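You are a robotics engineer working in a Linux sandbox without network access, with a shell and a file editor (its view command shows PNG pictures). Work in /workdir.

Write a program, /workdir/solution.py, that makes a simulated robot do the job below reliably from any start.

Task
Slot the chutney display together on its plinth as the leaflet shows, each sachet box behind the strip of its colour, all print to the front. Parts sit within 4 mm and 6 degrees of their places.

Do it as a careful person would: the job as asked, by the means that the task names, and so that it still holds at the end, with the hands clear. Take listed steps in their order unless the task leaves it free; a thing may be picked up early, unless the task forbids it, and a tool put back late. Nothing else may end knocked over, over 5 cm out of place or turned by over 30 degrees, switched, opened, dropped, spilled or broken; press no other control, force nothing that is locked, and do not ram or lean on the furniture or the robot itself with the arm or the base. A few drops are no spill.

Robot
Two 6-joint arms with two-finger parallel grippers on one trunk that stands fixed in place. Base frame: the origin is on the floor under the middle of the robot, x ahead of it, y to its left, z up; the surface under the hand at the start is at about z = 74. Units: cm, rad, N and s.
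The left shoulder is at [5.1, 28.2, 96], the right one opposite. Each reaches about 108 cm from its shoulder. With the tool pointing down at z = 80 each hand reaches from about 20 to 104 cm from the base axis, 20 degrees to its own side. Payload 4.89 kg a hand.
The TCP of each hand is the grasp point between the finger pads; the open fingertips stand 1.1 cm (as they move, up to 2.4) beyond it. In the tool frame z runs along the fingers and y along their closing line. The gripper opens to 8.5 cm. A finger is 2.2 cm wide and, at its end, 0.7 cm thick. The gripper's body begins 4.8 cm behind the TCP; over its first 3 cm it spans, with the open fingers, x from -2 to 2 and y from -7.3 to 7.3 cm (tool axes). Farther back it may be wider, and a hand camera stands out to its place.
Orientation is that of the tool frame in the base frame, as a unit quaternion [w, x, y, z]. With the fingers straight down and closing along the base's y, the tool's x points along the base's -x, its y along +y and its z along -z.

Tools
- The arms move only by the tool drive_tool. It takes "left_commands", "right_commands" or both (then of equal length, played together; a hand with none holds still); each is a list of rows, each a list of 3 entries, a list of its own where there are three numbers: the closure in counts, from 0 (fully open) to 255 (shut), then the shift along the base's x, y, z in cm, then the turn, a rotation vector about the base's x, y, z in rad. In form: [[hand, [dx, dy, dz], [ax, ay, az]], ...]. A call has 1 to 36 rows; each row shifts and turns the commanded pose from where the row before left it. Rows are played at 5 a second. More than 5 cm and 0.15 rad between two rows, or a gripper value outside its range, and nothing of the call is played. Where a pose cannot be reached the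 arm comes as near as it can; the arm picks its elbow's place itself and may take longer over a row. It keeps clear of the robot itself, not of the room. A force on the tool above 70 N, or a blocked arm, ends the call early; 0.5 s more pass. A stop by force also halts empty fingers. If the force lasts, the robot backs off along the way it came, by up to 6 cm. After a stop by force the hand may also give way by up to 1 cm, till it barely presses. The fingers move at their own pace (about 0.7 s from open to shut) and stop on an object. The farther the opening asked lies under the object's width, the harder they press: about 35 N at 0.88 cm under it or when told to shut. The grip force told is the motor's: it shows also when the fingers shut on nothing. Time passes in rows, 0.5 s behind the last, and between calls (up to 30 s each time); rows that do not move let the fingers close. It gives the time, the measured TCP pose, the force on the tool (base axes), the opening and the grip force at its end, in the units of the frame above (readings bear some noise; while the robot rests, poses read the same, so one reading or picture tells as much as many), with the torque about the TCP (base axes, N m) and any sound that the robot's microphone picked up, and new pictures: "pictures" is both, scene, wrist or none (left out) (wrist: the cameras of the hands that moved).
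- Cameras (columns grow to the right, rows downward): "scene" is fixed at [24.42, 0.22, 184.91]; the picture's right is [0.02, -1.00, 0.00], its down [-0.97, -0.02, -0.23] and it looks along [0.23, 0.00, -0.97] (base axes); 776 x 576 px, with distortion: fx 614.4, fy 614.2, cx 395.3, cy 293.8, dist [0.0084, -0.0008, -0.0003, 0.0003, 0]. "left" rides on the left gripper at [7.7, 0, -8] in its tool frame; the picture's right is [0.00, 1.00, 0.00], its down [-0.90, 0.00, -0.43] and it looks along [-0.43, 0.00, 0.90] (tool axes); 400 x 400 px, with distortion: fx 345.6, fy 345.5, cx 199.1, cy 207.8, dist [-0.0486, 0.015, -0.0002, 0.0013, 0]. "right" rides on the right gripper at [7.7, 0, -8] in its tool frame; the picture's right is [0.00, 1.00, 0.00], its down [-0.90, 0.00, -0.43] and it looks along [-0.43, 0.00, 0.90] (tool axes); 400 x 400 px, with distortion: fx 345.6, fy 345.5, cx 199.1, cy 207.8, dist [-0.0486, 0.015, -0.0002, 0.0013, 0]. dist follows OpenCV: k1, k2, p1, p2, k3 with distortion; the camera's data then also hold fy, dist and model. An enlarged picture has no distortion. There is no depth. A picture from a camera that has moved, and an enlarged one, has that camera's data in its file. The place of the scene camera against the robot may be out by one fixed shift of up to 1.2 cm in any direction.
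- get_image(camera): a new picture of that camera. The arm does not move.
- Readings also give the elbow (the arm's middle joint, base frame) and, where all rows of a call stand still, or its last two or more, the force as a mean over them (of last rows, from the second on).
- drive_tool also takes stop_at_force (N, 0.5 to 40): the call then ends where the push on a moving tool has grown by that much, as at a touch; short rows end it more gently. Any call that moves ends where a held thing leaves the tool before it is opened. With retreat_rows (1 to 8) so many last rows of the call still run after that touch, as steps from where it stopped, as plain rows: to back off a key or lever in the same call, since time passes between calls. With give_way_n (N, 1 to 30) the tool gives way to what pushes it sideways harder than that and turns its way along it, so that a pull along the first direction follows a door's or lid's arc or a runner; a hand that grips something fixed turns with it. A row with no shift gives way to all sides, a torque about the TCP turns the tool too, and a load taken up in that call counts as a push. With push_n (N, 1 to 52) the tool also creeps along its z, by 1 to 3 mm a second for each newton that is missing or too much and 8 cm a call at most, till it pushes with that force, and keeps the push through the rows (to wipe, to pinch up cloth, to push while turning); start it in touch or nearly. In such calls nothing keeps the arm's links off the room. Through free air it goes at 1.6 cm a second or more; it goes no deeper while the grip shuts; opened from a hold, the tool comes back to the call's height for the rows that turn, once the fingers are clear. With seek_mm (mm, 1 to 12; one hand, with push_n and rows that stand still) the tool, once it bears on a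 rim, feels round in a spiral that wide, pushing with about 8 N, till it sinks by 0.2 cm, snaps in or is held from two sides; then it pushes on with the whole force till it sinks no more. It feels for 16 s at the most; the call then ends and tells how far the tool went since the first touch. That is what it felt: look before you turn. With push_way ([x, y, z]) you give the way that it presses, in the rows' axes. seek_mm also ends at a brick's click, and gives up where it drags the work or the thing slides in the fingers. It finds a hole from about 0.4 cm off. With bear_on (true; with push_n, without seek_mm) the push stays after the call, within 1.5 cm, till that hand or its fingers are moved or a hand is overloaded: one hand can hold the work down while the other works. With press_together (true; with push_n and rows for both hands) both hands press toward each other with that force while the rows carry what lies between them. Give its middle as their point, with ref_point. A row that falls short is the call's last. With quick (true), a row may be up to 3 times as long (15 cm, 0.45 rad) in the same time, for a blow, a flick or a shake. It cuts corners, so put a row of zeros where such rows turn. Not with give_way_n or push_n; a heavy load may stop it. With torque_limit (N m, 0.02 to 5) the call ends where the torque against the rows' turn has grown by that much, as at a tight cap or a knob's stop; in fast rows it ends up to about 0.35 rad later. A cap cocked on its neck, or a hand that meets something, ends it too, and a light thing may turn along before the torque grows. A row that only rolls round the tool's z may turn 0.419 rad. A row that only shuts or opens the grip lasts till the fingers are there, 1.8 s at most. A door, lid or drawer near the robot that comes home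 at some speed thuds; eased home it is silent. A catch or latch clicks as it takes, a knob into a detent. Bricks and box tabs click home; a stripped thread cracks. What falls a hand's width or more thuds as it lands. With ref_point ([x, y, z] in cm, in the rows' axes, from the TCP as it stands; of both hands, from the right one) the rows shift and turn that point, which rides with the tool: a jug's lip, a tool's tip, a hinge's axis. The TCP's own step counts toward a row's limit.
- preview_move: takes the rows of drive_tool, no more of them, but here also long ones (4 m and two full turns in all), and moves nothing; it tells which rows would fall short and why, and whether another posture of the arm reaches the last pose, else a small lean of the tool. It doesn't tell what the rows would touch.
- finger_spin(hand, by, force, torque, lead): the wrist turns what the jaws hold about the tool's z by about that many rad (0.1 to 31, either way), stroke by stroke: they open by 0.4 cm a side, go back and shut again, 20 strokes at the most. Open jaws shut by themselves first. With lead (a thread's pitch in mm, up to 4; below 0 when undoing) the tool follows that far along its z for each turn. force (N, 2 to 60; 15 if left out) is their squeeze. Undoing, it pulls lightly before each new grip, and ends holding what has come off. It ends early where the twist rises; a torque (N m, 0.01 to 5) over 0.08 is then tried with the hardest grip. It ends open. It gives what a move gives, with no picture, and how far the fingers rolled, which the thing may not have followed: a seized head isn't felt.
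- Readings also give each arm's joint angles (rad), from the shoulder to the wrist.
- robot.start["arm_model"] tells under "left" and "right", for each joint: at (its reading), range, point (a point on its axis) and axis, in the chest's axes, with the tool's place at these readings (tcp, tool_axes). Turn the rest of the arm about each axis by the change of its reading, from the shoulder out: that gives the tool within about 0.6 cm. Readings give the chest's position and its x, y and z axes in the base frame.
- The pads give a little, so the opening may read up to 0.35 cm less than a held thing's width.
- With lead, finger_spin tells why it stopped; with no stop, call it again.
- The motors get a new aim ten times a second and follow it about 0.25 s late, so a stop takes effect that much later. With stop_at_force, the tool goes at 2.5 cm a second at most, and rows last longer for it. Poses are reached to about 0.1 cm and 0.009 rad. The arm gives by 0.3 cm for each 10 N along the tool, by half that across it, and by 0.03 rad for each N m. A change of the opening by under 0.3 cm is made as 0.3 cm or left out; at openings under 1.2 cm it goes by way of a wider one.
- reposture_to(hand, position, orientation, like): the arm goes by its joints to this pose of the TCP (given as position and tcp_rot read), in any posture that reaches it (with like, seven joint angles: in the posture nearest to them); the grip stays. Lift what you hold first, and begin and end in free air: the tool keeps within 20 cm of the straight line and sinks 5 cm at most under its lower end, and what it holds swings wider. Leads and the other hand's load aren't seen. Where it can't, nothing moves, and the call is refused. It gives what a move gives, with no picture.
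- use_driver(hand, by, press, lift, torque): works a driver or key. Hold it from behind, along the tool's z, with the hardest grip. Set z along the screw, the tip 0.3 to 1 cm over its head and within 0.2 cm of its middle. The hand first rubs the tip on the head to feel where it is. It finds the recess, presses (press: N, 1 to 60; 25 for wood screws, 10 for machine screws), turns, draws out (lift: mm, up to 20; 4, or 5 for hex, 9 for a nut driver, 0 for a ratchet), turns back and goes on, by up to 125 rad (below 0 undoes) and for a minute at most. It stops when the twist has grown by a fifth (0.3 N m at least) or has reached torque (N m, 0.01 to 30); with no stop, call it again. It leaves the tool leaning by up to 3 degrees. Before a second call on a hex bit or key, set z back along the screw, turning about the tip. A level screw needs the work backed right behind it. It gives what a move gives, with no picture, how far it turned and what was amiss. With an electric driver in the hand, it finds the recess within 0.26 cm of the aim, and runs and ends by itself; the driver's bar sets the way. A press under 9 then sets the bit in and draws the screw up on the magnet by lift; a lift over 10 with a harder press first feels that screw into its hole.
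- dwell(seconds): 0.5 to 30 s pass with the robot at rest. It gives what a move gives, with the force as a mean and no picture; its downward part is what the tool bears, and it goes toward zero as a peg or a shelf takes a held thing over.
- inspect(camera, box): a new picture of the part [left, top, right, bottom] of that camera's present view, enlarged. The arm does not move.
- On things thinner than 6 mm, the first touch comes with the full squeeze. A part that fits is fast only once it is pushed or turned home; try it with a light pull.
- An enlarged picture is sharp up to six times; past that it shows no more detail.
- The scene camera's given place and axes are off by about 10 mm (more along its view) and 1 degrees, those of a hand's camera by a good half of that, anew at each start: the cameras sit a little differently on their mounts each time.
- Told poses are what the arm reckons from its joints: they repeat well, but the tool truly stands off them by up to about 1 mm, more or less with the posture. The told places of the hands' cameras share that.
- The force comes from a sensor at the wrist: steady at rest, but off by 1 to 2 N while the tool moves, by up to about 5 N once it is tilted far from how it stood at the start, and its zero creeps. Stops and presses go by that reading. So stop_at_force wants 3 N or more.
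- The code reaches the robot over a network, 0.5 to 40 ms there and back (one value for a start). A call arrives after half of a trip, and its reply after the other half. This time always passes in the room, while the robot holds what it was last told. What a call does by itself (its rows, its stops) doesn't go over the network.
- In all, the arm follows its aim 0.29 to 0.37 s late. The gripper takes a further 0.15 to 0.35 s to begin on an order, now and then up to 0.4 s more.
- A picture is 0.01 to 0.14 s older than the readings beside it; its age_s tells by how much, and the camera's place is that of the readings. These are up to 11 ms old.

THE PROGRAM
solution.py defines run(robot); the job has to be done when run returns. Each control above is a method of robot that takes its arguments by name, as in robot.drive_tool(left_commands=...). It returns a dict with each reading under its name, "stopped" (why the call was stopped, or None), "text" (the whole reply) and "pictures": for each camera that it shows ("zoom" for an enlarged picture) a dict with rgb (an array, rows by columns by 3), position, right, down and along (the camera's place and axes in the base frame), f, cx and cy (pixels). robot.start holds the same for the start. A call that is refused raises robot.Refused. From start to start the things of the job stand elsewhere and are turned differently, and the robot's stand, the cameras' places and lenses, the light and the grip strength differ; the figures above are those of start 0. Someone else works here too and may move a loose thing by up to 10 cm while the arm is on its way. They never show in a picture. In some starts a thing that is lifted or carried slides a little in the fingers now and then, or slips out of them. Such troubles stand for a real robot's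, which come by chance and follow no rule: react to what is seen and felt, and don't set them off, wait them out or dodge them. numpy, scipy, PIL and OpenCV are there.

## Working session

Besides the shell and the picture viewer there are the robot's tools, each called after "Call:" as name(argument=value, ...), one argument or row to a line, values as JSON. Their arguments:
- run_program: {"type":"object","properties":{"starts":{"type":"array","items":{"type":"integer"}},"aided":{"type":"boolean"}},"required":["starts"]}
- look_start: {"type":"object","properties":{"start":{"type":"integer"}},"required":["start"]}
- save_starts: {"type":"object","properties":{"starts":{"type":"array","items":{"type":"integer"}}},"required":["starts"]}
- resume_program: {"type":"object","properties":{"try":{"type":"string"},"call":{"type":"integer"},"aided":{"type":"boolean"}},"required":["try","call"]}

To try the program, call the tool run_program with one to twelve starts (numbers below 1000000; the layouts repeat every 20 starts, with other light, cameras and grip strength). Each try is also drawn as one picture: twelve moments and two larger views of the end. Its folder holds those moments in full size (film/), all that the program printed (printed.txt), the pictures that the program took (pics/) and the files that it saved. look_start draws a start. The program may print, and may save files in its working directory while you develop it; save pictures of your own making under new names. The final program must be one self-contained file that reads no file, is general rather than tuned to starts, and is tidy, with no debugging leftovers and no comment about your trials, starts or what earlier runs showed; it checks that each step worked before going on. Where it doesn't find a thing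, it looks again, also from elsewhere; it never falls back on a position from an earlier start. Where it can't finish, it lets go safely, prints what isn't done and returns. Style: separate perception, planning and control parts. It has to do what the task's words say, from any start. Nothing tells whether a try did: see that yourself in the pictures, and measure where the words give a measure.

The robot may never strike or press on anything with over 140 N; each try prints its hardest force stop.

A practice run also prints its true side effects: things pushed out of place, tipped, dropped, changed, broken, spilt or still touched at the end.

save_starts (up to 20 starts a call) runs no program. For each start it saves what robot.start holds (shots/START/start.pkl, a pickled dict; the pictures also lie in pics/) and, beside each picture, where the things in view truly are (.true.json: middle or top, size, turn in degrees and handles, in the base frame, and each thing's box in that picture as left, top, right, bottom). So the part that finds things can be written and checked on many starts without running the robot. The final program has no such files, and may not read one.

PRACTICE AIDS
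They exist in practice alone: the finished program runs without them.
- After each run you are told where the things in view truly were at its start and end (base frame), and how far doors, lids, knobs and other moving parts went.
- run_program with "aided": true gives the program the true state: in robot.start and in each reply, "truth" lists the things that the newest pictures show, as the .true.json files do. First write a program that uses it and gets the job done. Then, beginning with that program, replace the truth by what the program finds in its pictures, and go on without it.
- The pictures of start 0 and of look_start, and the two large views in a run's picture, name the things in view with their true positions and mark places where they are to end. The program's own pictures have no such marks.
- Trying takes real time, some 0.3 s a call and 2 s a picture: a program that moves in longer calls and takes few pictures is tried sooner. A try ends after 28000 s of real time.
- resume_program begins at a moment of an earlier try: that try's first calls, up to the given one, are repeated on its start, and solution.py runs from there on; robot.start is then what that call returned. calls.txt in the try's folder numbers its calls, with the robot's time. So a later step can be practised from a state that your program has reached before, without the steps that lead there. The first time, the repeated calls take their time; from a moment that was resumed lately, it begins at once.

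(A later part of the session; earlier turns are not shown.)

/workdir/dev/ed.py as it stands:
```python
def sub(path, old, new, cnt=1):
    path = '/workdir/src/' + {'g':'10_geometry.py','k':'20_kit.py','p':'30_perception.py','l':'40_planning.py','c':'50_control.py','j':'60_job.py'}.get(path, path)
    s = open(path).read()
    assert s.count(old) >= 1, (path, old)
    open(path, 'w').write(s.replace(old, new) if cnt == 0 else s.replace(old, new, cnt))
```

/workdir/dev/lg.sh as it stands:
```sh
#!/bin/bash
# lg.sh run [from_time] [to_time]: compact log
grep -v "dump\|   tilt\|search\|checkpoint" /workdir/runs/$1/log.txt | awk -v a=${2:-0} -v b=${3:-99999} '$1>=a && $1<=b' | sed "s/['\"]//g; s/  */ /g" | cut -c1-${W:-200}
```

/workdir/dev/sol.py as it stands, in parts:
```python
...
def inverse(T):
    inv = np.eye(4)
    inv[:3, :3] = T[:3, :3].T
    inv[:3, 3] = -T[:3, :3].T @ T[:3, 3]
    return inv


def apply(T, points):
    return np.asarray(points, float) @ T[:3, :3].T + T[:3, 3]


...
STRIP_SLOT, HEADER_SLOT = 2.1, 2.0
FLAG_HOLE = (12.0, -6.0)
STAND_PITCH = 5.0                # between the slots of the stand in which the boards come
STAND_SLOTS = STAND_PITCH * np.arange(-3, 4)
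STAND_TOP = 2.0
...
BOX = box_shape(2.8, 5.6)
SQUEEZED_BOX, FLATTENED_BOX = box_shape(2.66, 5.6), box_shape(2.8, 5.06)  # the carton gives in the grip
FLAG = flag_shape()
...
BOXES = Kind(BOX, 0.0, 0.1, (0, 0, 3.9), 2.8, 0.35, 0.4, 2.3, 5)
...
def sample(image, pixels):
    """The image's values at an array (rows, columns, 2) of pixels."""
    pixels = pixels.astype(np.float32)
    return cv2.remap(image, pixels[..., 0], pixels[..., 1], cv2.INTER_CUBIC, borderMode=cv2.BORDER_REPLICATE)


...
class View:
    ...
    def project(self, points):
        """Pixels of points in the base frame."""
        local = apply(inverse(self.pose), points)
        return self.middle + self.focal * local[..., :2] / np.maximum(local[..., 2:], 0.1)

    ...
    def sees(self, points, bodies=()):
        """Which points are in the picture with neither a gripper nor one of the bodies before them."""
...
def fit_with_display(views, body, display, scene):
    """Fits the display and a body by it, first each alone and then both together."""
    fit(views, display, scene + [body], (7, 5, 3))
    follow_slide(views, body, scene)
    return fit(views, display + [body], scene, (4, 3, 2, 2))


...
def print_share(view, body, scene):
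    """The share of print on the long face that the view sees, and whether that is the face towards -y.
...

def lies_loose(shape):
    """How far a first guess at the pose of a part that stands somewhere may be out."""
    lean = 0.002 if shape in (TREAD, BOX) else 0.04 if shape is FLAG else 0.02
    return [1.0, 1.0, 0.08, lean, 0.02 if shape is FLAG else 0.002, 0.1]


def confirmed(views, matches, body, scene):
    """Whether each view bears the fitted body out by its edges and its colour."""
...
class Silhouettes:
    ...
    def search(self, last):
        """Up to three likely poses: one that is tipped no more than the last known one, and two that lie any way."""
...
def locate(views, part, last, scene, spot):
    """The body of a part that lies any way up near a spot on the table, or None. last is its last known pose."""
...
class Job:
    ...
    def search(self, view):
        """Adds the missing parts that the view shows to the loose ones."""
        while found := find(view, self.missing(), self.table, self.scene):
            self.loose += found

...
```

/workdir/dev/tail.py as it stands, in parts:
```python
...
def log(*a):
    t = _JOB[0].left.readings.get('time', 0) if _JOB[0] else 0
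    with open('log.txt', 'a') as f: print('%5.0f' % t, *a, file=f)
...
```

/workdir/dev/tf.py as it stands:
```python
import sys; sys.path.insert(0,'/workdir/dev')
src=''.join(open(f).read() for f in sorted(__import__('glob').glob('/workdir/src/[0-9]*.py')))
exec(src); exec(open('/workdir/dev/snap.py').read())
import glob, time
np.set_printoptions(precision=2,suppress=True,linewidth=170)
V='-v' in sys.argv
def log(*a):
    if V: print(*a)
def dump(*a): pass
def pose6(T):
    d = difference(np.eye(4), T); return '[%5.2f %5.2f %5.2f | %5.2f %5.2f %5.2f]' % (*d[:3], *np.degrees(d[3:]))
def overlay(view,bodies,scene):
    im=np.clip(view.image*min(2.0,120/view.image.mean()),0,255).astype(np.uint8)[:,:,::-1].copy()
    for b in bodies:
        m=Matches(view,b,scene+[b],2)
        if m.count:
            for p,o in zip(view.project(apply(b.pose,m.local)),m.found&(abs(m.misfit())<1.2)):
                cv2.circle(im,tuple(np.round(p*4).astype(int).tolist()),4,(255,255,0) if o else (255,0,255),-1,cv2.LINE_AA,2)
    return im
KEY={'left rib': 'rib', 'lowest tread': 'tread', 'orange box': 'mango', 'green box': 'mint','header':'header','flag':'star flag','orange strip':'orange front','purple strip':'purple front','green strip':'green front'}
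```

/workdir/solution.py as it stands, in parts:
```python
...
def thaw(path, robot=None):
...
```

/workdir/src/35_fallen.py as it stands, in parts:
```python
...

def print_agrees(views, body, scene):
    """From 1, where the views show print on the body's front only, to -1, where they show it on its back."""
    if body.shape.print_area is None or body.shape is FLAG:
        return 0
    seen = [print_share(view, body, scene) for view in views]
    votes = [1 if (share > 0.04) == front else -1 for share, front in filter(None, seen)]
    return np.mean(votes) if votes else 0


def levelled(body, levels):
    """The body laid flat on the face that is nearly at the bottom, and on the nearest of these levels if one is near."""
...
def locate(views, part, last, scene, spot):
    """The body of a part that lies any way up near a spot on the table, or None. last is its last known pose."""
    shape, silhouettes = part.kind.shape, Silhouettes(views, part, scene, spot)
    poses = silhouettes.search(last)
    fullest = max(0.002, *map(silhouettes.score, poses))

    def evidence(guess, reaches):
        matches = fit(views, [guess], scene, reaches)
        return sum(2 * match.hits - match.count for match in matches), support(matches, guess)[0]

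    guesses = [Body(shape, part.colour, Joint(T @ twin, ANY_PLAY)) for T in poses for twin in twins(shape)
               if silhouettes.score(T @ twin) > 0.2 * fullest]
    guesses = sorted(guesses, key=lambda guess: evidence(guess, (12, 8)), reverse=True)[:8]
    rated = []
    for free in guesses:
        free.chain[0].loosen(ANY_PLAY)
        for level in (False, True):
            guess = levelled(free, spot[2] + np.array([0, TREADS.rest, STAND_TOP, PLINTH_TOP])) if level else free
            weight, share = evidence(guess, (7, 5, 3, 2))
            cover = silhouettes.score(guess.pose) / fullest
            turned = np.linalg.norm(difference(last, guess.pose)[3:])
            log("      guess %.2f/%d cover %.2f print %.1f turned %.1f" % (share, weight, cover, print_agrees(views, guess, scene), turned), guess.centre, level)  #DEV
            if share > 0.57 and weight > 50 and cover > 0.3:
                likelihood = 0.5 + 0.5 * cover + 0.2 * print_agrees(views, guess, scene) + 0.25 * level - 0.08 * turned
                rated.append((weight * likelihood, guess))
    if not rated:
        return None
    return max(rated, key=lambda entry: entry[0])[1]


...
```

```bash
cd /workdir && cat > /tmp/a.py <<'E'
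exec(open('/workdir/dev/tf.py').read())
part,last,views,obst,spot,truth=thaw('/workdir/runs/056_start11/m065.pkl')
print(part.name, pose6(last))
c=np.array([68.86,-16.5,75.7])
ims=[]
for v in views:
    im=np.clip(v.image*min(2.0,120/v.image.mean()),0,255).astype(np.uint8)[:,:,::-1]
    p=v.project(c[None])[0].astype(int)
    im=np.pad(im,((100,100),(100,100),(0,0)))
    ims.append(cv2.resize(im[p[1]+10:p[1]+190,p[0]+10:p[0]+190],None,fx=2,fy=2,interpolation=cv2.INTER_CUBIC))
cv2.imwrite('/tmp/a.png',np.hstack(ims))
for k in truth:
    for t in truth[k]:
        if 'mango' in t.get('name',''): print(t)
E
python3 /tmp/a.py; ls runs/056_start11/film
```

```text
orange box [71.64 -16.56 75.69 | 68.36 -70.10 -70.37]
{'name': 'mango sachet box', 'centre': [70.3, -17.0, 76.8], 'size': [15.0, 2.8, 5.6], 'yaw': -92.0, 'tilt': 0, 'foot_top_z': [74.0, 79.6]}
{'name': 'mango sachet box', 'centre': [70.3, -17.0, 76.8], 'size': [15.0, 2.8, 5.6], 'yaw': -92.0, 'tilt': 0, 'foot_top_z': [74.0, 79.6]}
{'name': 'mango sachet box', 'centre': [70.3, -17.0, 76.8], 'size': [15.0, 2.8, 5.6], 'yaw': -92.0, 'tilt': 0, 'foot_top_z': [74.0, 79.6]}
{'name': 'mango sachet box', 'centre': [70.3, -17.0, 76.8], 'size': [15.0, 2.8, 5.6], 'yaw': -92.0, 'tilt': 0, 'foot_top_z': [74.0, 79.6]}
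{'name': 'mango sachet box', 'centre': [70.3, -17.0, 76.8], 'size': [15.0, 2.8, 5.6], 'yaw': -92.0, 'tilt': 0, 'foot_top_z': [74.0, 79.6]}
{'name': 'mango sachet box', 'centre': [70.3, -17.0, 76.8], 'size': [15.0, 2.8, 5.6], 'yaw': -92.0, 'tilt': 0, 'foot_top_z': [74.0, 79.6]}
{'name': 'mango sachet box', 'centre': [70.3, -17.0, 76.8], 'size': [15.0, 2.8, 5.6], 'yaw': -92.0, 'tilt': 0, 'foot_top_z': [74.0, 79.6]}
{'name': 'mango sachet box', 'centre': [70.3, -17.0, 76.8], 'size': [15.0, 2.8, 5.6], 'yaw': -92.0, 'tilt': 0, 'foot_top_z': [74.0, 79.6]}
{'name': 'mango sachet box', 'centre': [70.3, -17.0, 76.8], 'size': [15.0, 2.8, 5.6], 'yaw': -92.0, 'tilt': 0, 'foot_top_z': [74.0, 79.6]}
{'name': 'mango sachet box', 'centre': [70.3, -17.0, 76.8], 'size': [15.0, 2.8, 5.6], 'yaw': -92.0, 'tilt': 0, 'foot_top_z': [74.0, 79.6]}
{'name': 'mango sachet box', 'centre': [70.3, -17.0, 76.8], 'size': [15.0, 2.8, 5.6], 'yaw': -92.0, 'tilt': 0, 'foot_top_z': [74.0, 79.6]}
{'name': 'mango sachet box', 'centre': [70.3, -17.0, 76.8], 'size': [15.0, 2.8, 5.6], 'yaw': -92.0, 'tilt': 0, 'foot_top_z': [74.0, 79.6]}
{'name': 'mango sachet box', 'centre': [70.3, -17.0, 76.8], 'size': [15.0, 2.8, 5.6], 'yaw': -92.0, 'tilt': 0, 'foot_top_z': [74.0, 79.6]}
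{'name': 'mango sachet box', 'centre': [70.3, -17.0, 76.8], 'size': [15.0, 2.8, 5.6], 'yaw': -92.0, 'tilt': 0, 'foot_top_z': [74.0, 79.6]}
{'name': 'mango sachet box', 'centre': [70.3, -17.0, 76.8], 'size': [15.0, 2.8, 5.6], 'yaw': -92.0, 'tilt': 0, 'foot_top_z': [74.0, 79.6]}
{'name': 'mango sachet box', 'centre': [70.3, -17.0, 76.8], 'size': [15.0, 2.8, 5.6], 'yaw': -92.0, 'tilt': 0, 'foot_top_z': [74.0, 79.6]}
{'name': 'mango sachet box', 'centre': [70.3, -17.0, 76.8], 'size': [15.0, 2.8, 5.6], 'yaw': -92.0, 'tilt': 0, 'foot_top_z': [74.0, 79.6]}
{'name': 'mango sachet box', 'centre': [70.3, -17.0, 76.8], 'size': [15.0, 2.8, 5.6], 'yaw': -92.0, 'tilt': 0, 'foot_top_z': [74.0, 79.6]}
{'name': 'mango sachet box', 'centre': [70.3, -17.0, 76.8], 'size': [15.0, 2.8, 5.6], 'yaw': -92.0, 'tilt': 0, 'foot_top_z': [74.0, 79.6]}
{'name': 'mango sachet box', 'centre': [70.3, -17.0, 76.8], 'size': [15.0, 2.8, 5.6], 'yaw': -92.0, 'tilt': 0, 'foot_top_z': [74.0, 79.6]}
{'name': 'mango sachet box', 'centre': [70.3, -17.0, 76.8], 'size': [15.0, 2.8, 5.6], 'yaw': -92.0, 'tilt': 0, 'foot_top_z': [74.0, 79.6]}
{'name': 'mango sachet box', 'centre': [70.3, -17.0, 76.8], 'size': [15.0, 2.8, 5.6], 'yaw': -92.0, 'tilt': 0, 'foot_top_z': [74.0, 79.6]}
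{'name': 'mango sachet box', 'centre': [70.3, -17.0, 76.8], 'size': [15.0, 2.8, 5.6], 'yaw': -92.0, 'tilt': 0, 'foot_top_z': [74.0, 79.6]}
{'name': 'mango sachet box', 'centre': [70.3, -17.0, 76.8], 'size': [15.0, 2.8, 5.6], 'yaw': -92.0, 'tilt': 0, 'foot_top_z': [74.0, 79.6]}
{'name': 'mango sachet box', 'centre': [70.3, -17.0, 76.8], 'size': [15.0, 2.8, 5.6], 'yaw': -92.0, 'tilt': 0, 'foot_top_z': [74.0, 79.6]}
{'name': 'mango sachet box', 'centre': [70.3, -17.0, 76.8], 'size': [15.0, 2.8, 5.6], 'yaw': -92.0, 'tilt': 0, 'foot_top_z': [74.0, 79.6]}
{'name': 'mango sachet box', 'centre': [70.3, -17.0, 76.8], 'size': [15.0, 2.8, 5.6], 'yaw': -92.0, 'tilt': 0, 'foot_top_z': [74.0, 79.6]}
{'name': 'mango sachet box', 'centre': [70.3, -17.0, 76.8], 'size': [15.0, 2.8, 5.6], 'yaw': -92.0, 'tilt': 0, 'foot_top_z': [74.0, 79.6]}
{'name': 'mango sachet box', 'centre': [70.3, -17.0, 76.8], 'size': [15.0, 2.8, 5.6], 'yaw': -92.0, 'tilt': 0, 'foot_top_z': [74.0, 79.6]}
{'name': 'mango sachet box', 'centre': [70.3, -17.0, 76.8], 'size': [15.0, 2.8, 5.6], 'yaw': -92.0, 'tilt': 0, 'foot_top_z': [74.0, 79.6]}
{'name': 'mango sachet box', 'centre': [70.3, -17.0, 76.8], 'size': [15.0, 2.8, 5.6], 'yaw': -92.0, 'tilt': 0, 'foot_top_z': [74.0, 79.6]}
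{'name': 'mango sachet box', 'centre': [70.3, -17.0, 76.8], 'size': [15.0, 2.8, 5.6], 'yaw': -92.0, 'tilt': 0, 'foot_top_z': [74.0, 79.6]}
{'name': 'mango sachet box', 'centre': [70.3, -17.0, 76.8], 'size': [15.0, 2.8, 5.6], 'yaw': -92.0, 'tilt': 0, 'foot_top_z': [74.0, 79.6]}
{'name': 'mango sachet box', 'centre': [70.3, -17.0, 76.8], 'size': [15.0, 2.8, 5.6], 'yaw': -92.0, 'tilt': 0, 'foot_top_z': [74.0, 79.6]}
{'name': 'mango sachet box', 'centre': [70.3, -17.0, 76.8], 'size': [15.0, 2.8, 5.6], 'yaw': -92.0, 'tilt': 0, 'foot_top_z': [74.0, 79.6]}
{'name': 'mango sachet box', 'centre': [70.3, -17.0, 76.8], 'size': [15.0, 2.8, 5.6], 'yaw': -92.0, 'tilt': 0, 'foot_top_z': [74.0, 79.6]}
{'name': 'mango sachet box', 'centre': [70.3, -17.0, 76.8], 'size': [15.0, 2.8, 5.6], 'yaw': -92.0, 'tilt': 0, 'foot_top_z': [74.0, 79.6]}
{'name': 'mango sachet box', 'centre': [70.3, -17.0, 76.8], 'size': [15.0, 2.8, 5.6], 'yaw': -92.0, 'tilt': 0, 'foot_top_z': [74.0, 79.6]}
{'name': 'mango sachet box', 'centre': [70.3, -17.0, 76.8], 'size': [15.0, 2.8, 5.6], 'yaw': -92.0, 'tilt': 0, 'foot_top_z': [74.0, 79.6]}
{'name': 'mango sachet box', 'centre': [70.3, -17.0, 76.8], 'size': [15.0, 2.8, 5.6], 'yaw': -92.0, 'tilt': 0, 'foot_top_z': [74.0, 79.6]}
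{'name': 'mango sachet box', 'centre': [70.3, -17.0, 76.8], 'size': [15.0, 2.8, 5.6], 'yaw': -92.0, 'tilt': 0, 'foot_top_z': [74.0, 79.6]}
{'name': 'mango sachet box', 'centre': [70.3, -17.0, 76.8], 'size': [15.0, 2.8, 5.6], 'yaw': -92.0, 'tilt': 0, 'foot_top_z': [74.0, 79.6]}
{'name': 'mango sachet box', 'centre': [70.3, -17.0, 76.8], 'size': [15.0, 2.8, 5.6], 'yaw': -92.0, 'tilt': 0, 'foot_top_z': [74.0, 79.6]}
{'name': 'mango sachet box', 'centre': [70.3, -17.0, 76.8], 'size': [15.0, 2.8, 5.6], 'yaw': -92.0, 'tilt': 0, 'foot_top_z': [74.0, 79.6]}
{'name': 'mango sachet box', 'centre': [70.3, -17.0, 76.8], 'size': [15.0, 2.8, 5.6], 'yaw': -92.0, 'tilt': 0, 'foot_top_z': [74.0, 79.6]}
{'name': 'mango sachet box', 'centre': [70.3, -17.0, 76.8], 'size': [15.0, 2.8, 5.6], 'yaw': -92.0, 'tilt': 0, 'foot_top_z': [74.0, 79.6]}
{'name': 'mango sachet box', 'centre': [70.3, -17.0, 76.8], 'size': [15.0, 2.8, 5.6], 'yaw': -92.0, 'tilt': 0, 'foot_top_z': [74.0, 79.6]}
{'name': 'mango sachet box', 'centre': [70.3, -17.0, 76.8], 'size': [15.0, 2.8, 5.6], 'yaw': -92.0, 'tilt': 0, 'foot_top_z': [74.0, 79.6]}
{'name': 'mango sachet box', 'centre': [70.3, -17.0, 76.8], 'size': [15.0, 2.8, 5.6], 'yaw': -92.0, 'tilt': 0, 'foot_top_z': [74.0, 79.6]}
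{'name': 'mango sachet box', 'centre': [70.3, -17.0, 76.8], 'size': [15.0, 2.8, 5.6], 'yaw': -92.0, 'tilt': 0, 'foot_top_z': [74.0, 79.6]}
{'name': 'mango sachet box', 'centre': [70.3, -17.0, 76.8], 'size': [15.0, 2.8, 5.6], 'yaw': -92.0, 'tilt': 0, 'foot_top_z': [74.0, 79.6]}
{'name': 'mango sachet box', 'centre': [70.3, -17.0, 76.8], 'size': [15.0, 2.8, 5.6], 'yaw': -92.0, 'tilt': 0, 'foot_top_z': [74.0, 79.6]}
{'name': 'mango sachet box', 'centre': [70.3, -17.0, 76.8], 'size': [15.0, 2.8, 5.6], 'yaw': -92.0, 'tilt': 0, 'foot_top_z': [74.0, 79.6]}
{'name': 'mango sachet box', 'centre': [70.3, -17.0, 76.8], 'size': [15.0, 2.8, 5.6], 'yaw': -92.0, 'tilt': 0, 'foot_top_z': [74.0, 79.6]}
{'name': 'mango sachet box', 'centre': [70.3, -17.0, 76.8], 'size': [15.0, 2.8, 5.6], 'yaw': -92.0, 'tilt': 0, 'foot_top_z': [74.0, 79.6]}
{'name': 'mango sachet box', 'centre': [70.3, -17.0, 76.8], 'size': [15.0, 2.8, 5.6], 'yaw': -92.0, 'tilt': 0, 'foot_top_z': [74.0, 79.6]}
{'name': 'mango sachet box', 'centre': [70.3, -17.0, 76.8], 'size': [15.0, 2.8, 5.6], 'yaw': -92.0, 'tilt': 0, 'foot_top_z': [74.0, 79.6]}
{'name': 'mango sachet box', 'centre': [70.3, -17.0, 76.8], 'size': [15.0, 2.8, 5.6], 'yaw': -92.0, 'tilt': 0, 'foot_top_z': [74.0, 79.6]}
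{'name': 'mango sachet box', 'centre': [70.3, -17.0, 76.8], 'size': [15.0, 2.8, 5.6], 'yaw': -92.0, 'tilt': 0, 'foot_top_z': [74.0, 79.6]}
{'name': 'mango sachet box', 'centre': [70.3, -17.0, 76.8], 'size': [15.0, 2.8, 5.6], 'yaw': -92.0, 'tilt': 0, 'foot_top_z': [74.0, 79.6]}
{'name': 'mango sachet box', 'centre': [70.3, -17.0, 76.8], 'size': [15.0, 2.8, 5.6], 'yaw': -92.0, 'tilt': 0, 'foot_top_z': [74.0, 79.6]}
{'name': 'mango sachet box', 'centre': [70.3, -17.0, 76.8], 'size': [15.0, 2.8, 5.6], 'yaw': -92.0, 'tilt': 0, 'foot_top_z': [74.0, 79.6]}
{'name': 'mango sachet box', 'centre': [70.3, -17.0, 76.8], 'size': [15.0, 2.8, 5.6], 'yaw': -92.0, 'tilt': 0, 'foot_top_z': [74.0, 79.6]}
{'name': 'mango sachet box', 'centre': [70.3, -17.0, 76.8], 'size': [15.0, 2.8, 5.6], 'yaw': -92.0, 'tilt': 0, 'foot_top_z': [74.0, 79.6]}
{'name': 'mango sachet box', 'centre': [70.3, -17.0, 76.8], 'size': [15.0, 2.8, 5.6], 'yaw': -92.0, 'tilt': 0, 'foot_top_z': [74.0, 79.6]}
{'name': 'mango sachet box', 'centre': [70.3, -17.0, 76.8], 'size': [15.0, 2.8, 5.6], 'yaw': -92.0, 'tilt': 0, 'foot_top_z': [74.0, 79.6]}
{'name': 'mango sachet box', 'centre': [70.3, -17.0, 76.8], 'size': [15.0, 2.8, 5.6], 'yaw': -92.0, 'tilt': 0, 'foot_top_z': [74.0, 79.6]}
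{'name': 'mango sachet box', 'centre': [70.3, -17.0, 76.8], 'size': [15.0, 2.8, 5.6], 'yaw': -92.0, 'tilt': 0, 'foot_top_z': [74.0, 79.6]}
{'name': 'mango sachet box', 'centre': [70.3, -17.0, 76.8], 'size': [15.0, 2.8, 5.6], 'yaw': -92.0, 'tilt': 0, 'foot_top_z': [74.0, 79.6]}
{'name': 'mango sachet box', 'centre': [70.3, -17.0, 76.8], 'size': [15.0, 2.8, 5.6], 'yaw': -92.0, 'tilt': 0, 'foot_top_z': [74.0, 79.6]}
{'name': 'mango sachet box', 'centre': [70.3, -17.0, 76.8], 'size': [15.0, 2.8, 5.6], 'yaw': -92.0, 'tilt': 0, 'foot_top_z': [74.0, 79.6]}
{'name': 'mango sachet box', 'centre': [70.3, -17.0, 76.8], 'size': [15.0, 2.8, 5.6], 'yaw': -92.0, 'tilt': 0, 'foot_top_z': [74.0, 79.6]}
{'name': 'mango sachet box', 'centre': [70.3, -17.0, 76.8], 'size': [15.0, 2.8, 5.6], 'yaw': -92.0, 'tilt': 0, 'foot_top_z': [74.0, 79.6]}
{'name': 'mango sachet box', 'centre': [70.3, -17.0, 76.8], 'size': [15.0, 2.8, 5.6], 'yaw': -92.0, 'tilt': 0, 'foot_top_z': [74.0, 79.6]}
{'name': 'mango sachet box', 'centre': [70.3, -17.0, 76.8], 'size': [15.0, 2.8, 5.6], 'yaw': -92.0, 'tilt': 0, 'foot_top_z': [74.0, 79.6]}
{'name': 'mango sachet box', 'centre': [70.3, -17.0, 76.8], 'size': [15.0, 2.8, 5.6], 'yaw': -92.0, 'tilt': 0, 'foot_top_z': [74.0, 79.6]}
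{'name': 'mango sachet box', 'centre': [70.3, -17.0, 76.8], 'size': [15.0, 2.8, 5.6], 'yaw': -92.0, 'tilt': 0, 'foot_top_z': [74.0, 79.6]}
{'name': 'mango sachet box', 'centre': [70.3, -17.0, 76.8], 'size': [15.0, 2.8, 5.6], 'yaw': -92.0, 'tilt': 0, 'foot_top_z': [74.0, 79.6]}
{'name': 'mango sachet box', 'centre': [70.3, -17.0, 76.8], 'size': [15.0, 2.8, 5.6], 'yaw': -92.0, 'tilt': 0, 'foot_top_z': [74.0, 79.6]}
{'name': 'mango sachet box', 'centre': [70.3, -17.0, 76.8], 'size': [15.0, 2.8, 5.6], 'yaw': -92.0, 'tilt': 0, 'foot_top_z': [74.0, 79.6]}
{'name': 'mango sachet box', 'centre': [70.3, -17.0, 76.8], 'size': [15.0, 2.8, 5.6], 'yaw': -92.0, 'tilt': 0, 'foot_top_z': [74.0, 79.6]}
{'name': 'mango sachet box', 'centre': [70.3, -17.0, 76.8], 'size': [15.0, 2.8, 5.6], 'yaw': -92.0, 'tilt': 0, 'foot_top_z': [74.0, 79.6]}
{'name': 'mango sachet box', 'centre': [70.3, -17.0, 76.8], 'size': [15.0, 2.8, 5.6], 'yaw': -92.0, 'tilt': 0, 'foot_top_z': [74.0, 79.6]}
{'name': 'mango sachet box', 'centre': [70.3, -17.0, 76.8], 'size': [15.0, 2.8, 5.6], 'yaw': -92.0, 'tilt': 0, 'foot_top_z': [74.0, 79.6]}
{'name': 'mango sachet box', 'centre': [70.3, -17.0, 76.8], 'size': [15.0, 2.8, 5.6], 'yaw': -92.0, 'tilt': 0, 'foot_top_z': [74.0, 79.6]}
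{'name': 'mango sachet box', 'centre': [70.3, -17.0, 76.8], 'size': [15.0, 2.8, 5.6], 'yaw': -92.0, 'tilt': 0, 'foot_top_z': [74.0, 79.6]}
{'name': 'mango sachet box', 'centre': [70.3, -17.0, 76.8], 'size': [15.0, 2.8, 5.6], 'yaw': -92.0, 'tilt': 0, 'foot_top_z': [74.0, 79.6]}
{'name': 'mango sachet box', 'centre': [70.3, -17.0, 76.8], 'size': [15.0, 2.8, 5.6], 'yaw': -92.0, 'tilt': 0, 'foot_top_z': [74.0, 79.6]}
{'name': 'mango sachet box', 'centre': [70.3, -17.0, 76.8], 'size': [15.0, 2.8, 5.6], 'yaw': -92.0, 'tilt': 0, 'foot_top_z': [74.0, 79.6]}
{'name': 'mango sachet box', 'centre': [70.3, -17.0, 76.8], 'size': [15.0, 2.8, 5.6], 'yaw': -92.0, 'tilt': 0, 'foot_top_z': [74.0, 79.6]}
{'name': 'mango sachet box', 'centre': [70.3, -17.0, 76.8], 'size': [15.0, 2.8, 5.6], 'yaw': -92.0, 'tilt': 0, 'foot_top_z': [74.0, 79.6]}
{'name': 'mango sachet box', 'centre': [70.3, -17.0, 76.8], 'size': [15.0, 2.8, 5.6], 'yaw': -92.0, 'tilt': 0, 'foot_top_z': [74.0, 79.6]}
{'name': 'mango sachet box', 'centre': [70.3, -17.0, 76.8], 'size': [15.0, 2.8, 5.6], 'yaw': -92.0, 'tilt': 0, 'foot_top_z': [74.0, 79.6]}
{'name': 'mango sachet box', 'centre': [70.3, -17.0, 76.8], 'size': [15.0, 2.8, 5.6], 'yaw': -92.0, 'tilt': 0, 'foot_top_z': [74.0, 79.6]}
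{'name': 'mango sachet box', 'centre': [70.3, -17.0, 76.8], 'size': [15.0, 2.8, 5.6], 'yaw': -92.0, 'tilt': 0, 'foot_top_z': [74.0, 79.6]}
{'name': 'mango sachet box', 'centre': [70.3, -17.0, 76.8], 'size': [15.0, 2.8, 5.6], 'yaw': -92.0, 'tilt': 0, 'foot_top_z': [74.0, 79.6]}
{'name': 'mango sachet box', 'centre': [70.3, -17.0, 76.8], 'size': [15.0, 2.8, 5.6], 'yaw': -92.0, 'tilt': 0, 'foot_top_z': [74.0, 79.6]}
{'name': 'mango sachet box', 'centre': [70.3, -17.0, 76.8], 'size': [15.0, 2.8, 5.6], 'yaw': -92.0, 'tilt': 0, 'foot_top_z': [74.0, 79.6]}
{'name': 'mango sachet box', 'centre': [70.3, -17.0, 76.8], 'size': [15.0, 2.8, 5.6], 'yaw': -92.0, 'tilt': 0, 'foot_top_z': [74.0, 79.6]}
{'name': 'mango sachet box', 'centre': [70.3, -17.0, 76.8], 'size': [15.0, 2.8, 5.6], 'yaw': -92.0, 'tilt': 0, 'foot_top_z': [74.0, 79.6]}
{'name': 'mango sachet box', 'centre': [70.3, -17.0, 76.8], 'size': [15.0, 2.8, 5.6], 'yaw': -92.0, 'tilt': 0, 'foot_top_z': [74.0, 79.6]}
{'name': 'mango sachet box', 'centre': [70.3, -17.0, 76.8], 'size': [15.0, 2.8, 5.6], 'yaw': -92.0, 'tilt': 0, 'foot_top_z': [74.0, 79.6]}
{'name': 'mango sachet box', 'centre': [70.3, -17.0, 76.8], 'size': [15.0, 2.8, 5.6], 'yaw': -92.0, 'tilt': 0, 'foot_top_z': [74.0, 79.6]}
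{'name': 'mango sachet box', 'centre': [70.3, -17.0, 76.8], 'size': [15.0, 2.8, 5.6], 'yaw': -92.0, 'tilt': 0, 'foot_top_z': [74.0, 79.6]}
{'name': 'mango sachet box', 'centre': [70.3, -17.0, 76.8], 'size': [15.0, 2.8, 5.6], 'yaw': -92.0, 'tilt': 0, 'foot_top_z': [74.0, 79.6]}
{'name': 'mango sachet box', 'centre': [70.3, -17.0, 76.8], 'size': [15.0, 2.8, 5.6], 'yaw': -92.0, 'tilt': 0, 'foot_top_z': [74.0, 79.6]}
{'name': 'mango sachet box', 'centre': [70.3, -17.0, 76.8], 'size': [15.0, 2.8, 5.6], 'yaw': -92.0, 'tilt': 0, 'foot_top_z': [74.0, 79.6]}
{'name': 'mango sachet box', 'centre': [70.3, -17.0, 76.8], 'size': [15.0, 2.8, 5.6], 'yaw': -92.0, 'tilt': 0, 'foot_top_z': [74.0, 79.6]}
{'name': 'mango sachet box', 'centre': [70.3, -17.0, 76.8], 'size': [15.0, 2.8, 5.6], 'yaw': -92.0, 'tilt': 0, 'foot_top_z': [74.0, 79.6]}
{'name': 'mango sachet box', 'centre': [70.3, -17.0, 76.8], 'size': [15.0, 2.8, 5.6], 'yaw': -92.0, 'tilt': 0, 'foot_top_z': [74.0, 79.6]}
{'name': 'mango sachet box', 'centre': [70.3, -17.0, 76.8], 'size': [15.0, 2.8, 5.6], 'yaw': -92.0, 'tilt': 0, 'foot_top_z': [74.0, 79.6]}
{'name': 'mango sachet box', 'centre': [70.3, -17.0, 76.8], 'size': [15.0, 2.8, 5.6], 'yaw': -92.0, 'tilt': 0, 'foot_top_z': [74.0, 79.6]}
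{'name': 'mango sachet box', 'centre': [70.3, -17.0, 76.8], 'size': [15.0, 2.8, 5.6], 'yaw': -92.0, 'tilt': 0, 'foot_top_z': [74.0, 79.6]}
{'name': 'mango sachet box', 'centre': [70.3, -17.0, 76.8], 'size': [15.0, 2.8, 5.6], 'yaw': -92.0, 'tilt': 0, 'foot_top_z': [74.0, 79.6]}
{'name': 'mango sachet box', 'centre': [70.3, -17.0, 76.8], 'size': [15.0, 2.8, 5.6], 'yaw': -92.0, 'tilt': 0, 'foot_top_z': [74.0, 79.6]}
{'name': 'mango sachet box', 'centre': [70.3, -17.0, 76.8], 'size': [15.0, 2.8, 5.6], 'yaw': -92.0, 'tilt': 0, 'foot_top_z': [74.0, 79.6]}
{'name': 'mango sachet box', 'centre': [70.3, -17.0, 76.8], 'size': [15.0, 2.8, 5.6], 'yaw': -92.0, 'tilt': 0, 'foot_top_z': [74.0, 79.6]}
{'name': 'mango sachet box', 'centre': [70.3, -17.0, 76.8], 'size': [15.0, 2.8, 5.6], 'yaw': -92.0, 'tilt': 0, 'foot_top_z': [74.0, 79.6]}
{'name': 'mango sachet box', 'centre': [70.3, -17.0, 76.8], 'size': [15.0, 2.8, 5.6], 'yaw': -92.0, 'tilt': 0, 'foot_top_z': [74.0, 79.6]}
{'name': 'mango sachet box', 'centre': [70.3, -17.0, 76.8], 'size': [15.0, 2.8, 5.6], 'yaw': -92.0, 'tilt': 0, 'foot_top_z': [74.0, 79.6]}
{'name': 'mango sachet box', 'centre': [70.3, -17.0, 76.8], 'size': [15.0, 2.8, 5.6], 'yaw': -92.0, 'tilt': 0, 'foot_top_z': [74.0, 79.6]}
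{'name': 'mango sachet box', 'centre': [70.3, -17.0, 76.8], 'size': [15.0, 2.8, 5.6], 'yaw': -92.0, 'tilt': 0, 'foot_top_z': [74.0, 79.6]}
{'name': 'mango sachet box', 'centre': [70.3, -17.0, 76.8], 'size': [15.0, 2.8, 5.6], 'yaw': -92.0, 'tilt': 0, 'foot_top_z': [74.0, 79.6]}
{'name': 'mango sachet box', 'centre': [70.3, -17.0, 76.8], 'size': [15.0, 2.8, 5.6], 'yaw': -92.0, 'tilt': 0, 'foot_top_z': [74.0, 79.6]}
{'name': 'mango sachet box', 'centre': [70.3, -17.0, 76.8], 'size': [15.0, 2.8, 5.6], 'yaw': -92.0, 'tilt': 0, 'foot_top_z': [74.0, 79.6]}
{'name': 'mango sachet box', 'centre': [70.3, -17.0, 76.8], 'size': [15.0, 2.8, 5.6], 'yaw': -92.0, 'tilt': 0, 'foot_top_z': [74.0, 79.6]}
{'name': 'mango sachet box', 'centre': [70.3, -17.0, 76.8], 'size': [15.0, 2.8, 5.6], 'yaw': -92.0, 'tilt': 0, 'foot_top_z': [74.0, 79.6]}
{'name': 'mango sachet box', 'centre': [70.3, -17.0, 76.8], 'size': [15.0, 2.8, 5.6], 'yaw': -92.0, 'tilt': 0, 'foot_top_z': [74.0, 79.6]}
{'name': 'mango sachet box', 'centre': [70.3, -17.0, 76.8], 'size': [15.0, 2.8, 5.6], 'yaw': -92.0, 'tilt': 0, 'foot_top_z': [74.0, 79.6]}
{'name': 'mango sachet box', 'centre': [70.3, -17.0, 76.8], 'size': [15.0, 2.8, 5.6], 'yaw': -92.0, 'tilt': 0, 'foot_top_z': [74.0, 79.6]}
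{'name': 'mango sachet box', 'centre': [68.8, -16.5, 75.6], 'size': [15.0, 2.8, 5.6], 'yaw': 89.0, 'tilt': 94, 'foot_top_z': [74.0, 77.2]}
{'name': 'mango sachet box', 'centre': [68.8, -16.5, 75.6], 'size': [15.0, 2.8, 5.6], 'yaw': 89.0, 'tilt': 94, 'foot_top_z': [74.0, 77.2]}
{'name': 'mango sachet box', 'centre': [68.8, -16.5, 75.6], 'size': [15.0, 2.8, 5.6], 'yaw': 89.0, 'tilt': 94, 'foot_top_z': [74.0, 77.2]}
{'name': 'mango sachet box', 'centre': [68.8, -16.5, 75.6], 'size': [15.0, 2.8, 5.6], 'yaw': 89.0, 'tilt': 94, 'foot_top_z': [74.0, 77.2]}
{'name': 'mango sachet box', 'centre': [68.8, -16.5, 75.6], 'size': [15.0, 2.8, 5.6], 'yaw': 89.0, 'tilt': 94, 'foot_top_z': [74.0, 77.2]}
{'name': 'mango sachet box', 'centre': [68.8, -16.5, 75.6], 'size': [15.0, 2.8, 5.6], 'yaw': 89.0, 'tilt': 94, 'foot_top_z': [74.0, 77.2]}
{'name': 'mango sachet box', 'centre': [68.8, -16.5, 75.6], 'size': [15.0, 2.8, 5.6], 'yaw': 89.0, 'tilt': 94, 'foot_top_z': [74.0, 77.2]}
{'name': 'mango sachet box', 'centre': [68.8, -16.5, 75.6], 'size': [15.0, 2.8, 5.6], 'yaw': 89.0, 'tilt': 94, 'foot_top_z': [74.0, 77.2]}
{'name': 'mango sachet box', 'centre': [68.8, -16.5, 75.6], 'size': [15.0, 2.8, 5.6], 'yaw': 89.0, 'tilt': 94, 'foot_top_z': [74.0, 77.2]}
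{'name': 'mango sachet box', 'centre': [68.8, -16.5, 75.6], 'size': [15.0, 2.8, 5.6], 'yaw': 89.0, 'tilt': 94, 'foot_top_z': [74.0, 77.2]}
00_0s.png
01_42s.png
02_86s.png
03_126s.png
04_198s.png
05_281s.png
06_432s.png
07_609s.png
08_792s.png
09_935s.png
10_1094s.png
11_1272s.png
```

View /tmp/a.png

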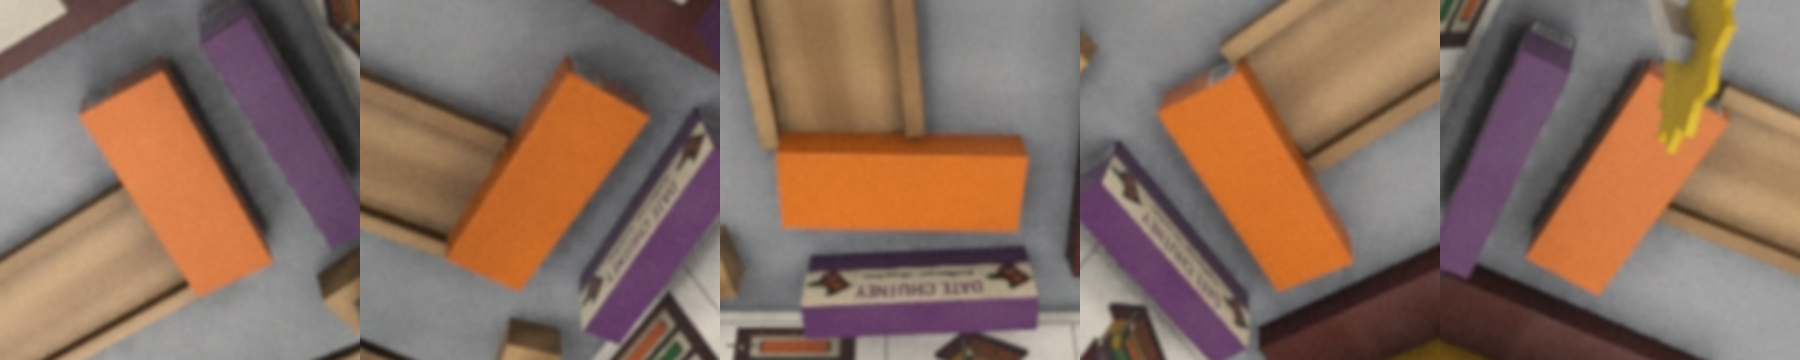

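```bash
cd /workdir && cat > /tmp/a.py <<'E'
exec(open('/workdir/dev/tf.py').read())
part,last,views,obst,spot,truth=thaw('/workdir/runs/056_start11/m065.pkl')
body=locate(views,part,last,obst,spot)
print(pose6(body.pose))
others=[b for b in obst if b.shape is BOX]
rows=[]
for b in [body]+others[:1]:
  ims=[]
  for v in views:
    eye=apply(inverse(b.pose),v.eye)
    for s in (1,-1):
        if s*eye[0]>9:
            y,z=np.meshgrid(np.linspace(-1.8,1.8,90),np.linspace(6,-0.4,160))
            P=apply(b.pose,np.stack([np.full(y.shape,7.5*s),y,z],-1))
            im=sample(v.image,v.project(P)); im=np.clip(im*min(2.0,150/v.image.mean()),0,255).astype(np.uint8)[:,:,::-1].copy()
            cv2.putText(im,'%d %.2f'%(s,(abs(eye[0])-7.5)/np.linalg.norm(eye-(7.5*s,0,2.8))),(2,12),0,0.4,(255,255,255))
            ims.append(im)
  rows.append(np.hstack(ims+[np.zeros((160,90,3),np.uint8)]*(5-len(ims))))
cv2.imwrite('/tmp/a.png',cv2.resize(np.vstack(rows),None,fx=1.5,fy=1.5))
E
python3 /tmp/a.py
```

```text
[71.66 -16.57 75.66 | 68.34 -70.17 -70.44]
```

View /tmp/a.png

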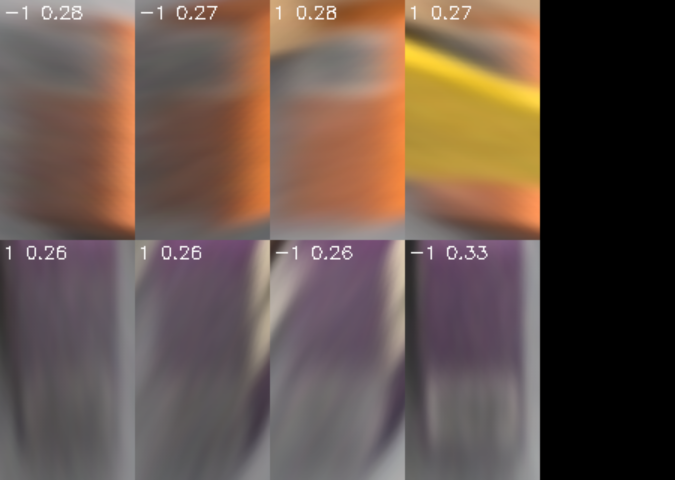

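```bash
cd /workdir && python3 - <<'E'
import glob,re,collections
st=collections.defaultdict(list)
for f in sorted(glob.glob('runs/0[3-5]*/log.txt')):
    L=open(f).read().split('\n'); last=None
    for l in L:
        m=re.search(r'display .* print (None|\(([\d.e-]+), (np\.)?(True|False))',l)
        if m: last=(None if m.group(1)=='None' else (float(m.group(2)),m.group(4)))
        m=re.search(r'line up (.*?) \[',l)
        if m and ('strip' in l or 'box' in l or 'header' in l or 'flag' in l): st[m.group(1)].append((last,f[5:16]))
for k,v in st.items():
    s=sorted((x[0][0],x[0][1],x[1]) for x in v if x[0]); print(k,len(v),'none',sum(x[0] is None for x in v),'back',sum(x[1]!='True' for x in s),[(round(a,2),c) for a,b,c in s[:4]],round(s[len(s)//2][0],2),round(s[-1][0],2))
E
```

```text
header 48 none 0 back 0 [(0.19, '031_start0/'), (0.19, '031_start1/'), (0.2, '048_start9/'), (0.2, '051_start15')] 0.23 0.26Traceback (most recent call last):
  File "<stdin>", line 11, in <module>
IndexError: list index out of range
```

```bash
cd /workdir && python3 - <<'E'
import glob,re,collections
st=collections.defaultdict(list)
for f in sorted(glob.glob('runs/0[3-5]*/log.txt')):
    L=open(f).read().split('\n'); last=None
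    for l in L:
        m=re.search(r'display .* print (None|\(([\d.e-]+), (np\.)?(True|False))',l)
        if m: last=(None if m.group(1)=='None' else (float(m.group(2)),m.group(4)))
        m=re.search(r'line up (.*?) \[',l)
        if m and ('strip' in l or 'box' in l or 'header' in l or 'flag' in l): st[m.group(1)].append((last,f[5:16]))
for k,v in st.items():
    s=sorted((x[0][0],x[0][1],x[1]) for x in v if x[0]) or [(0,0,0)]; print(k,len(v),'none',sum(x[0] is None for x in v),'back',sum(x[1]!='True' for x in s),[(round(a,2),c) for a,b,c in s[:3]],round(s[len(s)//2][0],2),round(s[-1][0],2))
E
```

```text
header 48 none 0 back 0 [(0.19, '031_start0/'), (0.19, '031_start1/'), (0.2, '048_start9/')] 0.23 0.26
flag 37 none 37 back 1 [(0, 0)] 0 0
orange strip 35 none 1 back 0 [(0.26, '048_start9/'), (0.27, '031_start0/'), (0.27, '049_start15')] 0.31 0.43
green strip 34 none 0 back 0 [(0.27, '056_start1/'), (0.28, '031_start1/'), (0.29, '042_start31')] 0.32 0.36
purple strip 36 none 0 back 0 [(0.31, '031_start1/'), (0.31, '056_start1/'), (0.31, '049_start15')] 0.32 0.38
orange box 35 none 0 back 0 [(0.26, '036_start2/'), (0.28, '036_start2/'), (0.3, '056_start17')] 0.34 0.76
green box 30 none 0 back 0 [(0.19, '036_start2/'), (0.2, '042_start34'), (0.2, '031_start0/')] 0.22 0.28
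purple box 30 none 0 back 0 [(0.15, '042_start34'), (0.16, '052_start2/'), (0.16, '049_start13')] 0.18 0.22
```

```bash
cd /workdir && python3 - <<'E'
import sys; sys.path.insert(0,'/workdir/dev')
from ed import sub
# move print_agrees beside print_share, add the label
sub('35_fallen.py' if False else 'src/35_fallen.py','XXXX','XXXX') if False else None
print(open('dev/ed.py').read())
E
```

```text
def sub(path, old, new, cnt=1):
    path = '/workdir/src/' + {'g':'10_geometry.py','k':'20_kit.py','p':'30_perception.py','l':'40_planning.py','c':'50_control.py','j':'60_job.py'}.get(path, path)
    s = open(path).read()
    assert s.count(old) >= 1, (path, old)
    open(path, 'w').write(s.replace(old, new) if cnt == 0 else s.replace(old, new, cnt))
```

```bash
cd /workdir && python3 - <<'E'
import sys; sys.path.insert(0,'/workdir/dev')
from ed import sub
old='''def print_agrees(views, body, scene):
    """From 1, where the views show print on the body's front only, to -1, where they show it on its back."""
    if body.shape.print_area is None or body.shape is FLAG:
        return 0
    seen = [print_share(view, body, scene) for view in views]
    votes = [1 if (share > 0.04) == front else -1 for share, front in filter(None, seen)]
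    return np.mean(votes) if votes else 0


'''
sub('35_fallen.py',old,'')
sub('p','''def lies_loose(shape):''',old+'''def label_agrees(views, body, scene):
    """From 1, where the views show the grey labels on a box's ends by its foot, to -1, where it is upside down."""
    votes = []
    for view in views if body.shape in (BOX, SQUEEZED_BOX, FLATTENED_BOX) else ():
        end = apply(inverse(body.pose), view.eye)[0]
        spots = apply(body.pose, [(np.sign(end) * BOX.upper[0], 0, z) for z in (LABEL_HEIGHT, 5.6 - LABEL_HEIGHT)])
        if abs(end) > 13 and view.sees(spots, scene).all():
            low, high = sample(view.hsv[..., 1], view.project(spots)[None])[0]
            votes.append(np.clip((high - low) / 0.15, -1, 1))
    return np.mean(votes) if votes else 0


def lies_loose(shape):''')
sub('k','''FLAG_HOLE = (12.0, -6.0)
''','''FLAG_HOLE = (12.0, -6.0)
LABEL_HEIGHT = 1.4               # of the bar codes on a box's ends
''')
sub('35_fallen.py','''                likelihood = 0.5 + 0.5 * cover + 0.2 * print_agrees(views, guess, scene) + 0.25 * level - 0.08 * turned
''','''                markings = print_agrees(views, guess, scene) + label_agrees(views, guess, scene)
                likelihood = 0.5 + 0.5 * cover + 0.2 * markings + 0.25 * level - 0.08 * turned
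''')
sub('35_fallen.py','''print %.1f turned %.1f" % (share, weight, cover, print_agrees(views, guess, scene), turned)''','''print %.1f label %.1f turned %.1f" % (share, weight, cover, print_agrees(views, guess, scene), label_agrees(views, guess, scene), turned)''')
E
cat > /tmp/a.py <<'E'
exec(open('/workdir/dev/tf.py').read())
import collections
out=collections.defaultdict(list)
for f in sorted(glob.glob('/workdir/runs/05[126]_*/m*.pkl')+glob.glob('/workdir/runs/042_*/m*.pkl')):
    try: t=thaw(f)
    except Exception as e: continue
    if len(t)==5:
        views,body,display,scene,_=t
        if body.shape in (BOX,SQUEEZED_BOX):
            m=fit_with_display(views,body,display,scene)
            if confirmed(views[:1],m,body,scene):
                out[body.colour].append((round(float(label_agrees(views[:1],body,scene)),1),float(print_agrees(views[:1],body,scene)),f[14:-4]))
    elif t[0].kind is BOXES:
        part,last,views,obst,spot,_=t
        b=locate(views,part,last,obst,spot)
        print(f[14:],b and (pose6(b.pose),label_agrees(views,b,obst),print_agrees(views,b,obst)))
for k,v in out.items(): print(k,len(v),collections.Counter(x[:2] for x in v),[x for x in v if min(x[:2])<0])
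E
time python3 /tmp/a.py 2>&1 | cut -c1-400 | tail -30
```

```text
042_start46/m060.pkl None
052_start10/m080.pkl ('[73.20 -27.24 73.95 |  0.28 -0.24 -91.23]', np.float32(0.8174551), np.float64(1.0))
052_start10/m082.pkl ('[71.43 -20.92 73.96 | -0.03  0.05 -93.23]', np.float32(0.9008503), np.float64(0.6))
052_start2/m067.pkl ('[45.51 -9.06 75.33 | -61.98 -79.27 79.58]', np.float32(0.84475446), np.float64(1.0))
056_start1/m073.pkl ('[72.51 -32.12 73.93 |  0.02  0.02 -89.83]', np.float32(0.8915042), np.float64(-0.3333333333333333))
056_start11/m065.pkl ('[66.06 -16.42 75.69 | 70.13 68.44 68.03]', np.float32(1.0), np.float64(1.0))
056_start17/m065.pkl ('[57.23  0.02 85.32 |  0.03 -0.04 -89.94]', np.float32(0.9131216), np.float64(0.2))
056_start3/m065.pkl ('[33.42  7.07 73.94 |  0.01 -0.03 -87.50]', np.float32(0.9888855), np.float64(0.6))
056_start8/m065.pkl ('[70.94 -25.93 73.89 | -0.03  0.03 -93.82]', np.float32(1.0), np.float64(1.0))
056_start8/m072.pkl ('[47.34 -1.01 76.02 | -42.80 73.36 -90.26]', np.float32(1.0), np.float64(1.0))
orange 39 Counter({(1.0, 1.0): 36, (-1.0, 1.0): 3}) [(-1.0, 1.0, '056_start11/m068'), (-1.0, 1.0, '056_start11/m069'), (-1.0, 1.0, '056_start11/m070')]
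green 35 Counter({(1.0, 1.0): 35}) []
purple 36 Counter({(1.0, 1.0): 24, (0.9, 1.0): 5, (0.8, 1.0): 3, (0.7, 1.0): 2, (0.6, 1.0): 2}) []
real	1m32.318s
user	2m12.971s
sys	0m1.562s
```

```bash
cd /workdir && cat dev/tr2.py; W=170 dev/lg.sh 056_start16 0 9999 | grep "MISHAP\|SETB\|LOCATED\|shove" | head -12; grep checkpoint runs/056_start16/log.txt | head -8
```

```text
exec(open('/workdir/dev/tf.py').read())
import collections
def why(run,n,k=0,full=True):
    job=thaw('/workdir/runs/%s/c%04d.pkl'%(run,n))
    if not hasattr(job,'front'): job.front=job.plinth.centre[0]-16
    st=job.strays[k]; body=st.body; kind=st.part.kind; site=job.site(body); place=job.place_of(st.part)
    print('==',run,n,st.part.name,body.centre,'normal',body.pose[:3,1],'back %.1f'%site.back,'low %.2f'%(apply(body.pose,body.shape.points)[:,2].min()-job.table))
    for g in itertools.islice(plan_rescues(kind,body,place,site,[]),3):
        print('  plan',g.tips,'op %.1f'%g.opening,g.depth,g.final,'cost %.2f'%g.cost,np.degrees(tool_angles(body.pose@g.way[0])))
    sh=plan_shoves(body,site)
    print('  shoves',[(*np.round((s.moved.centre-body.centre)[:2]).astype(int).tolist(),'T' if s.on_top else 'P',round(float(site.openness(s.moved)-site.openness(body)))) for s in sh])
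    if full:
        for s in sh:
            g=next(plan_rescues(kind,s.moved,place,site,[]),None)
            if g: print('  first useful',s.shift,s.on_top,g.tips,'op %.1f'%g.opening,g.final,'cost %.2f'%g.cost); break
    return job
if __name__=='__main__':
  for a in (('052_start0',176),('052_start6',201),('052_start17',254,0),('049_start15',617),('052_start10',944)):
    t=time.time(); why(*a); print('%.1f s'%(time.time()-t))
 153 MISHAP (middle rib, carry, 8, 0) [ 65.25 13.04 105.06]
 153 SETBACK middle rib it slipped out of the fingers
 177 LOCATED middle rib gold [58.55 15.37 76.69] yaw -80.0 tilt 89.8 ERR rel [-0.04 -0.02 0.13] yaw 0.0 tilt 90 plinth [-0.13 -0.07 -0.04]
 187 SETBACK middle rib it lies where it cannot be gripped
 206 LOCATED middle rib gold [58.62 15.36 76.53] yaw -80.1 tilt 89.2 ERR rel [-0.04 0.04 -0.03] yaw -0.1 tilt 90 plinth [-0.13 -0.07 -0.04]
 216 SETBACK middle rib it lies where it cannot be gripped
 235 LOCATED middle rib gold [58.62 15.37 76.52] yaw -80.1 tilt 89.2 ERR rel [-0.04 0.04 -0.03] yaw -0.1 tilt 90 plinth [-0.13 -0.07 -0.04]
 243 SETBACK middle rib it lies where it cannot be gripped
 262 LOCATED middle rib gold [58.62 15.35 76.57] yaw -80.1 tilt 89.0 ERR rel [-0.02 0.05 0.02] yaw -0.1 tilt 90 plinth [-0.13 -0.07 -0.04]
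 270 SETBACK middle rib it lies where it cannot be gripped
 289 LOCATED middle rib gold [58.63 15.37 76.56] yaw -80.1 tilt 89.1 ERR rel [-0.04 0.05 -0. ] yaw -0.1 tilt 90 plinth [-0.13 -0.07 -0.04]
 298 SETBACK middle rib it lies where it cannot be gripped
   79    checkpoint 59 left rib
  127    checkpoint 90 middle rib
  153    checkpoint 109 setback
  158    checkpoint 111 middle rib
  187    checkpoint 130 setback
  187    checkpoint 130 middle rib
  216    checkpoint 147 setback
  216    checkpoint 147 middle rib
```

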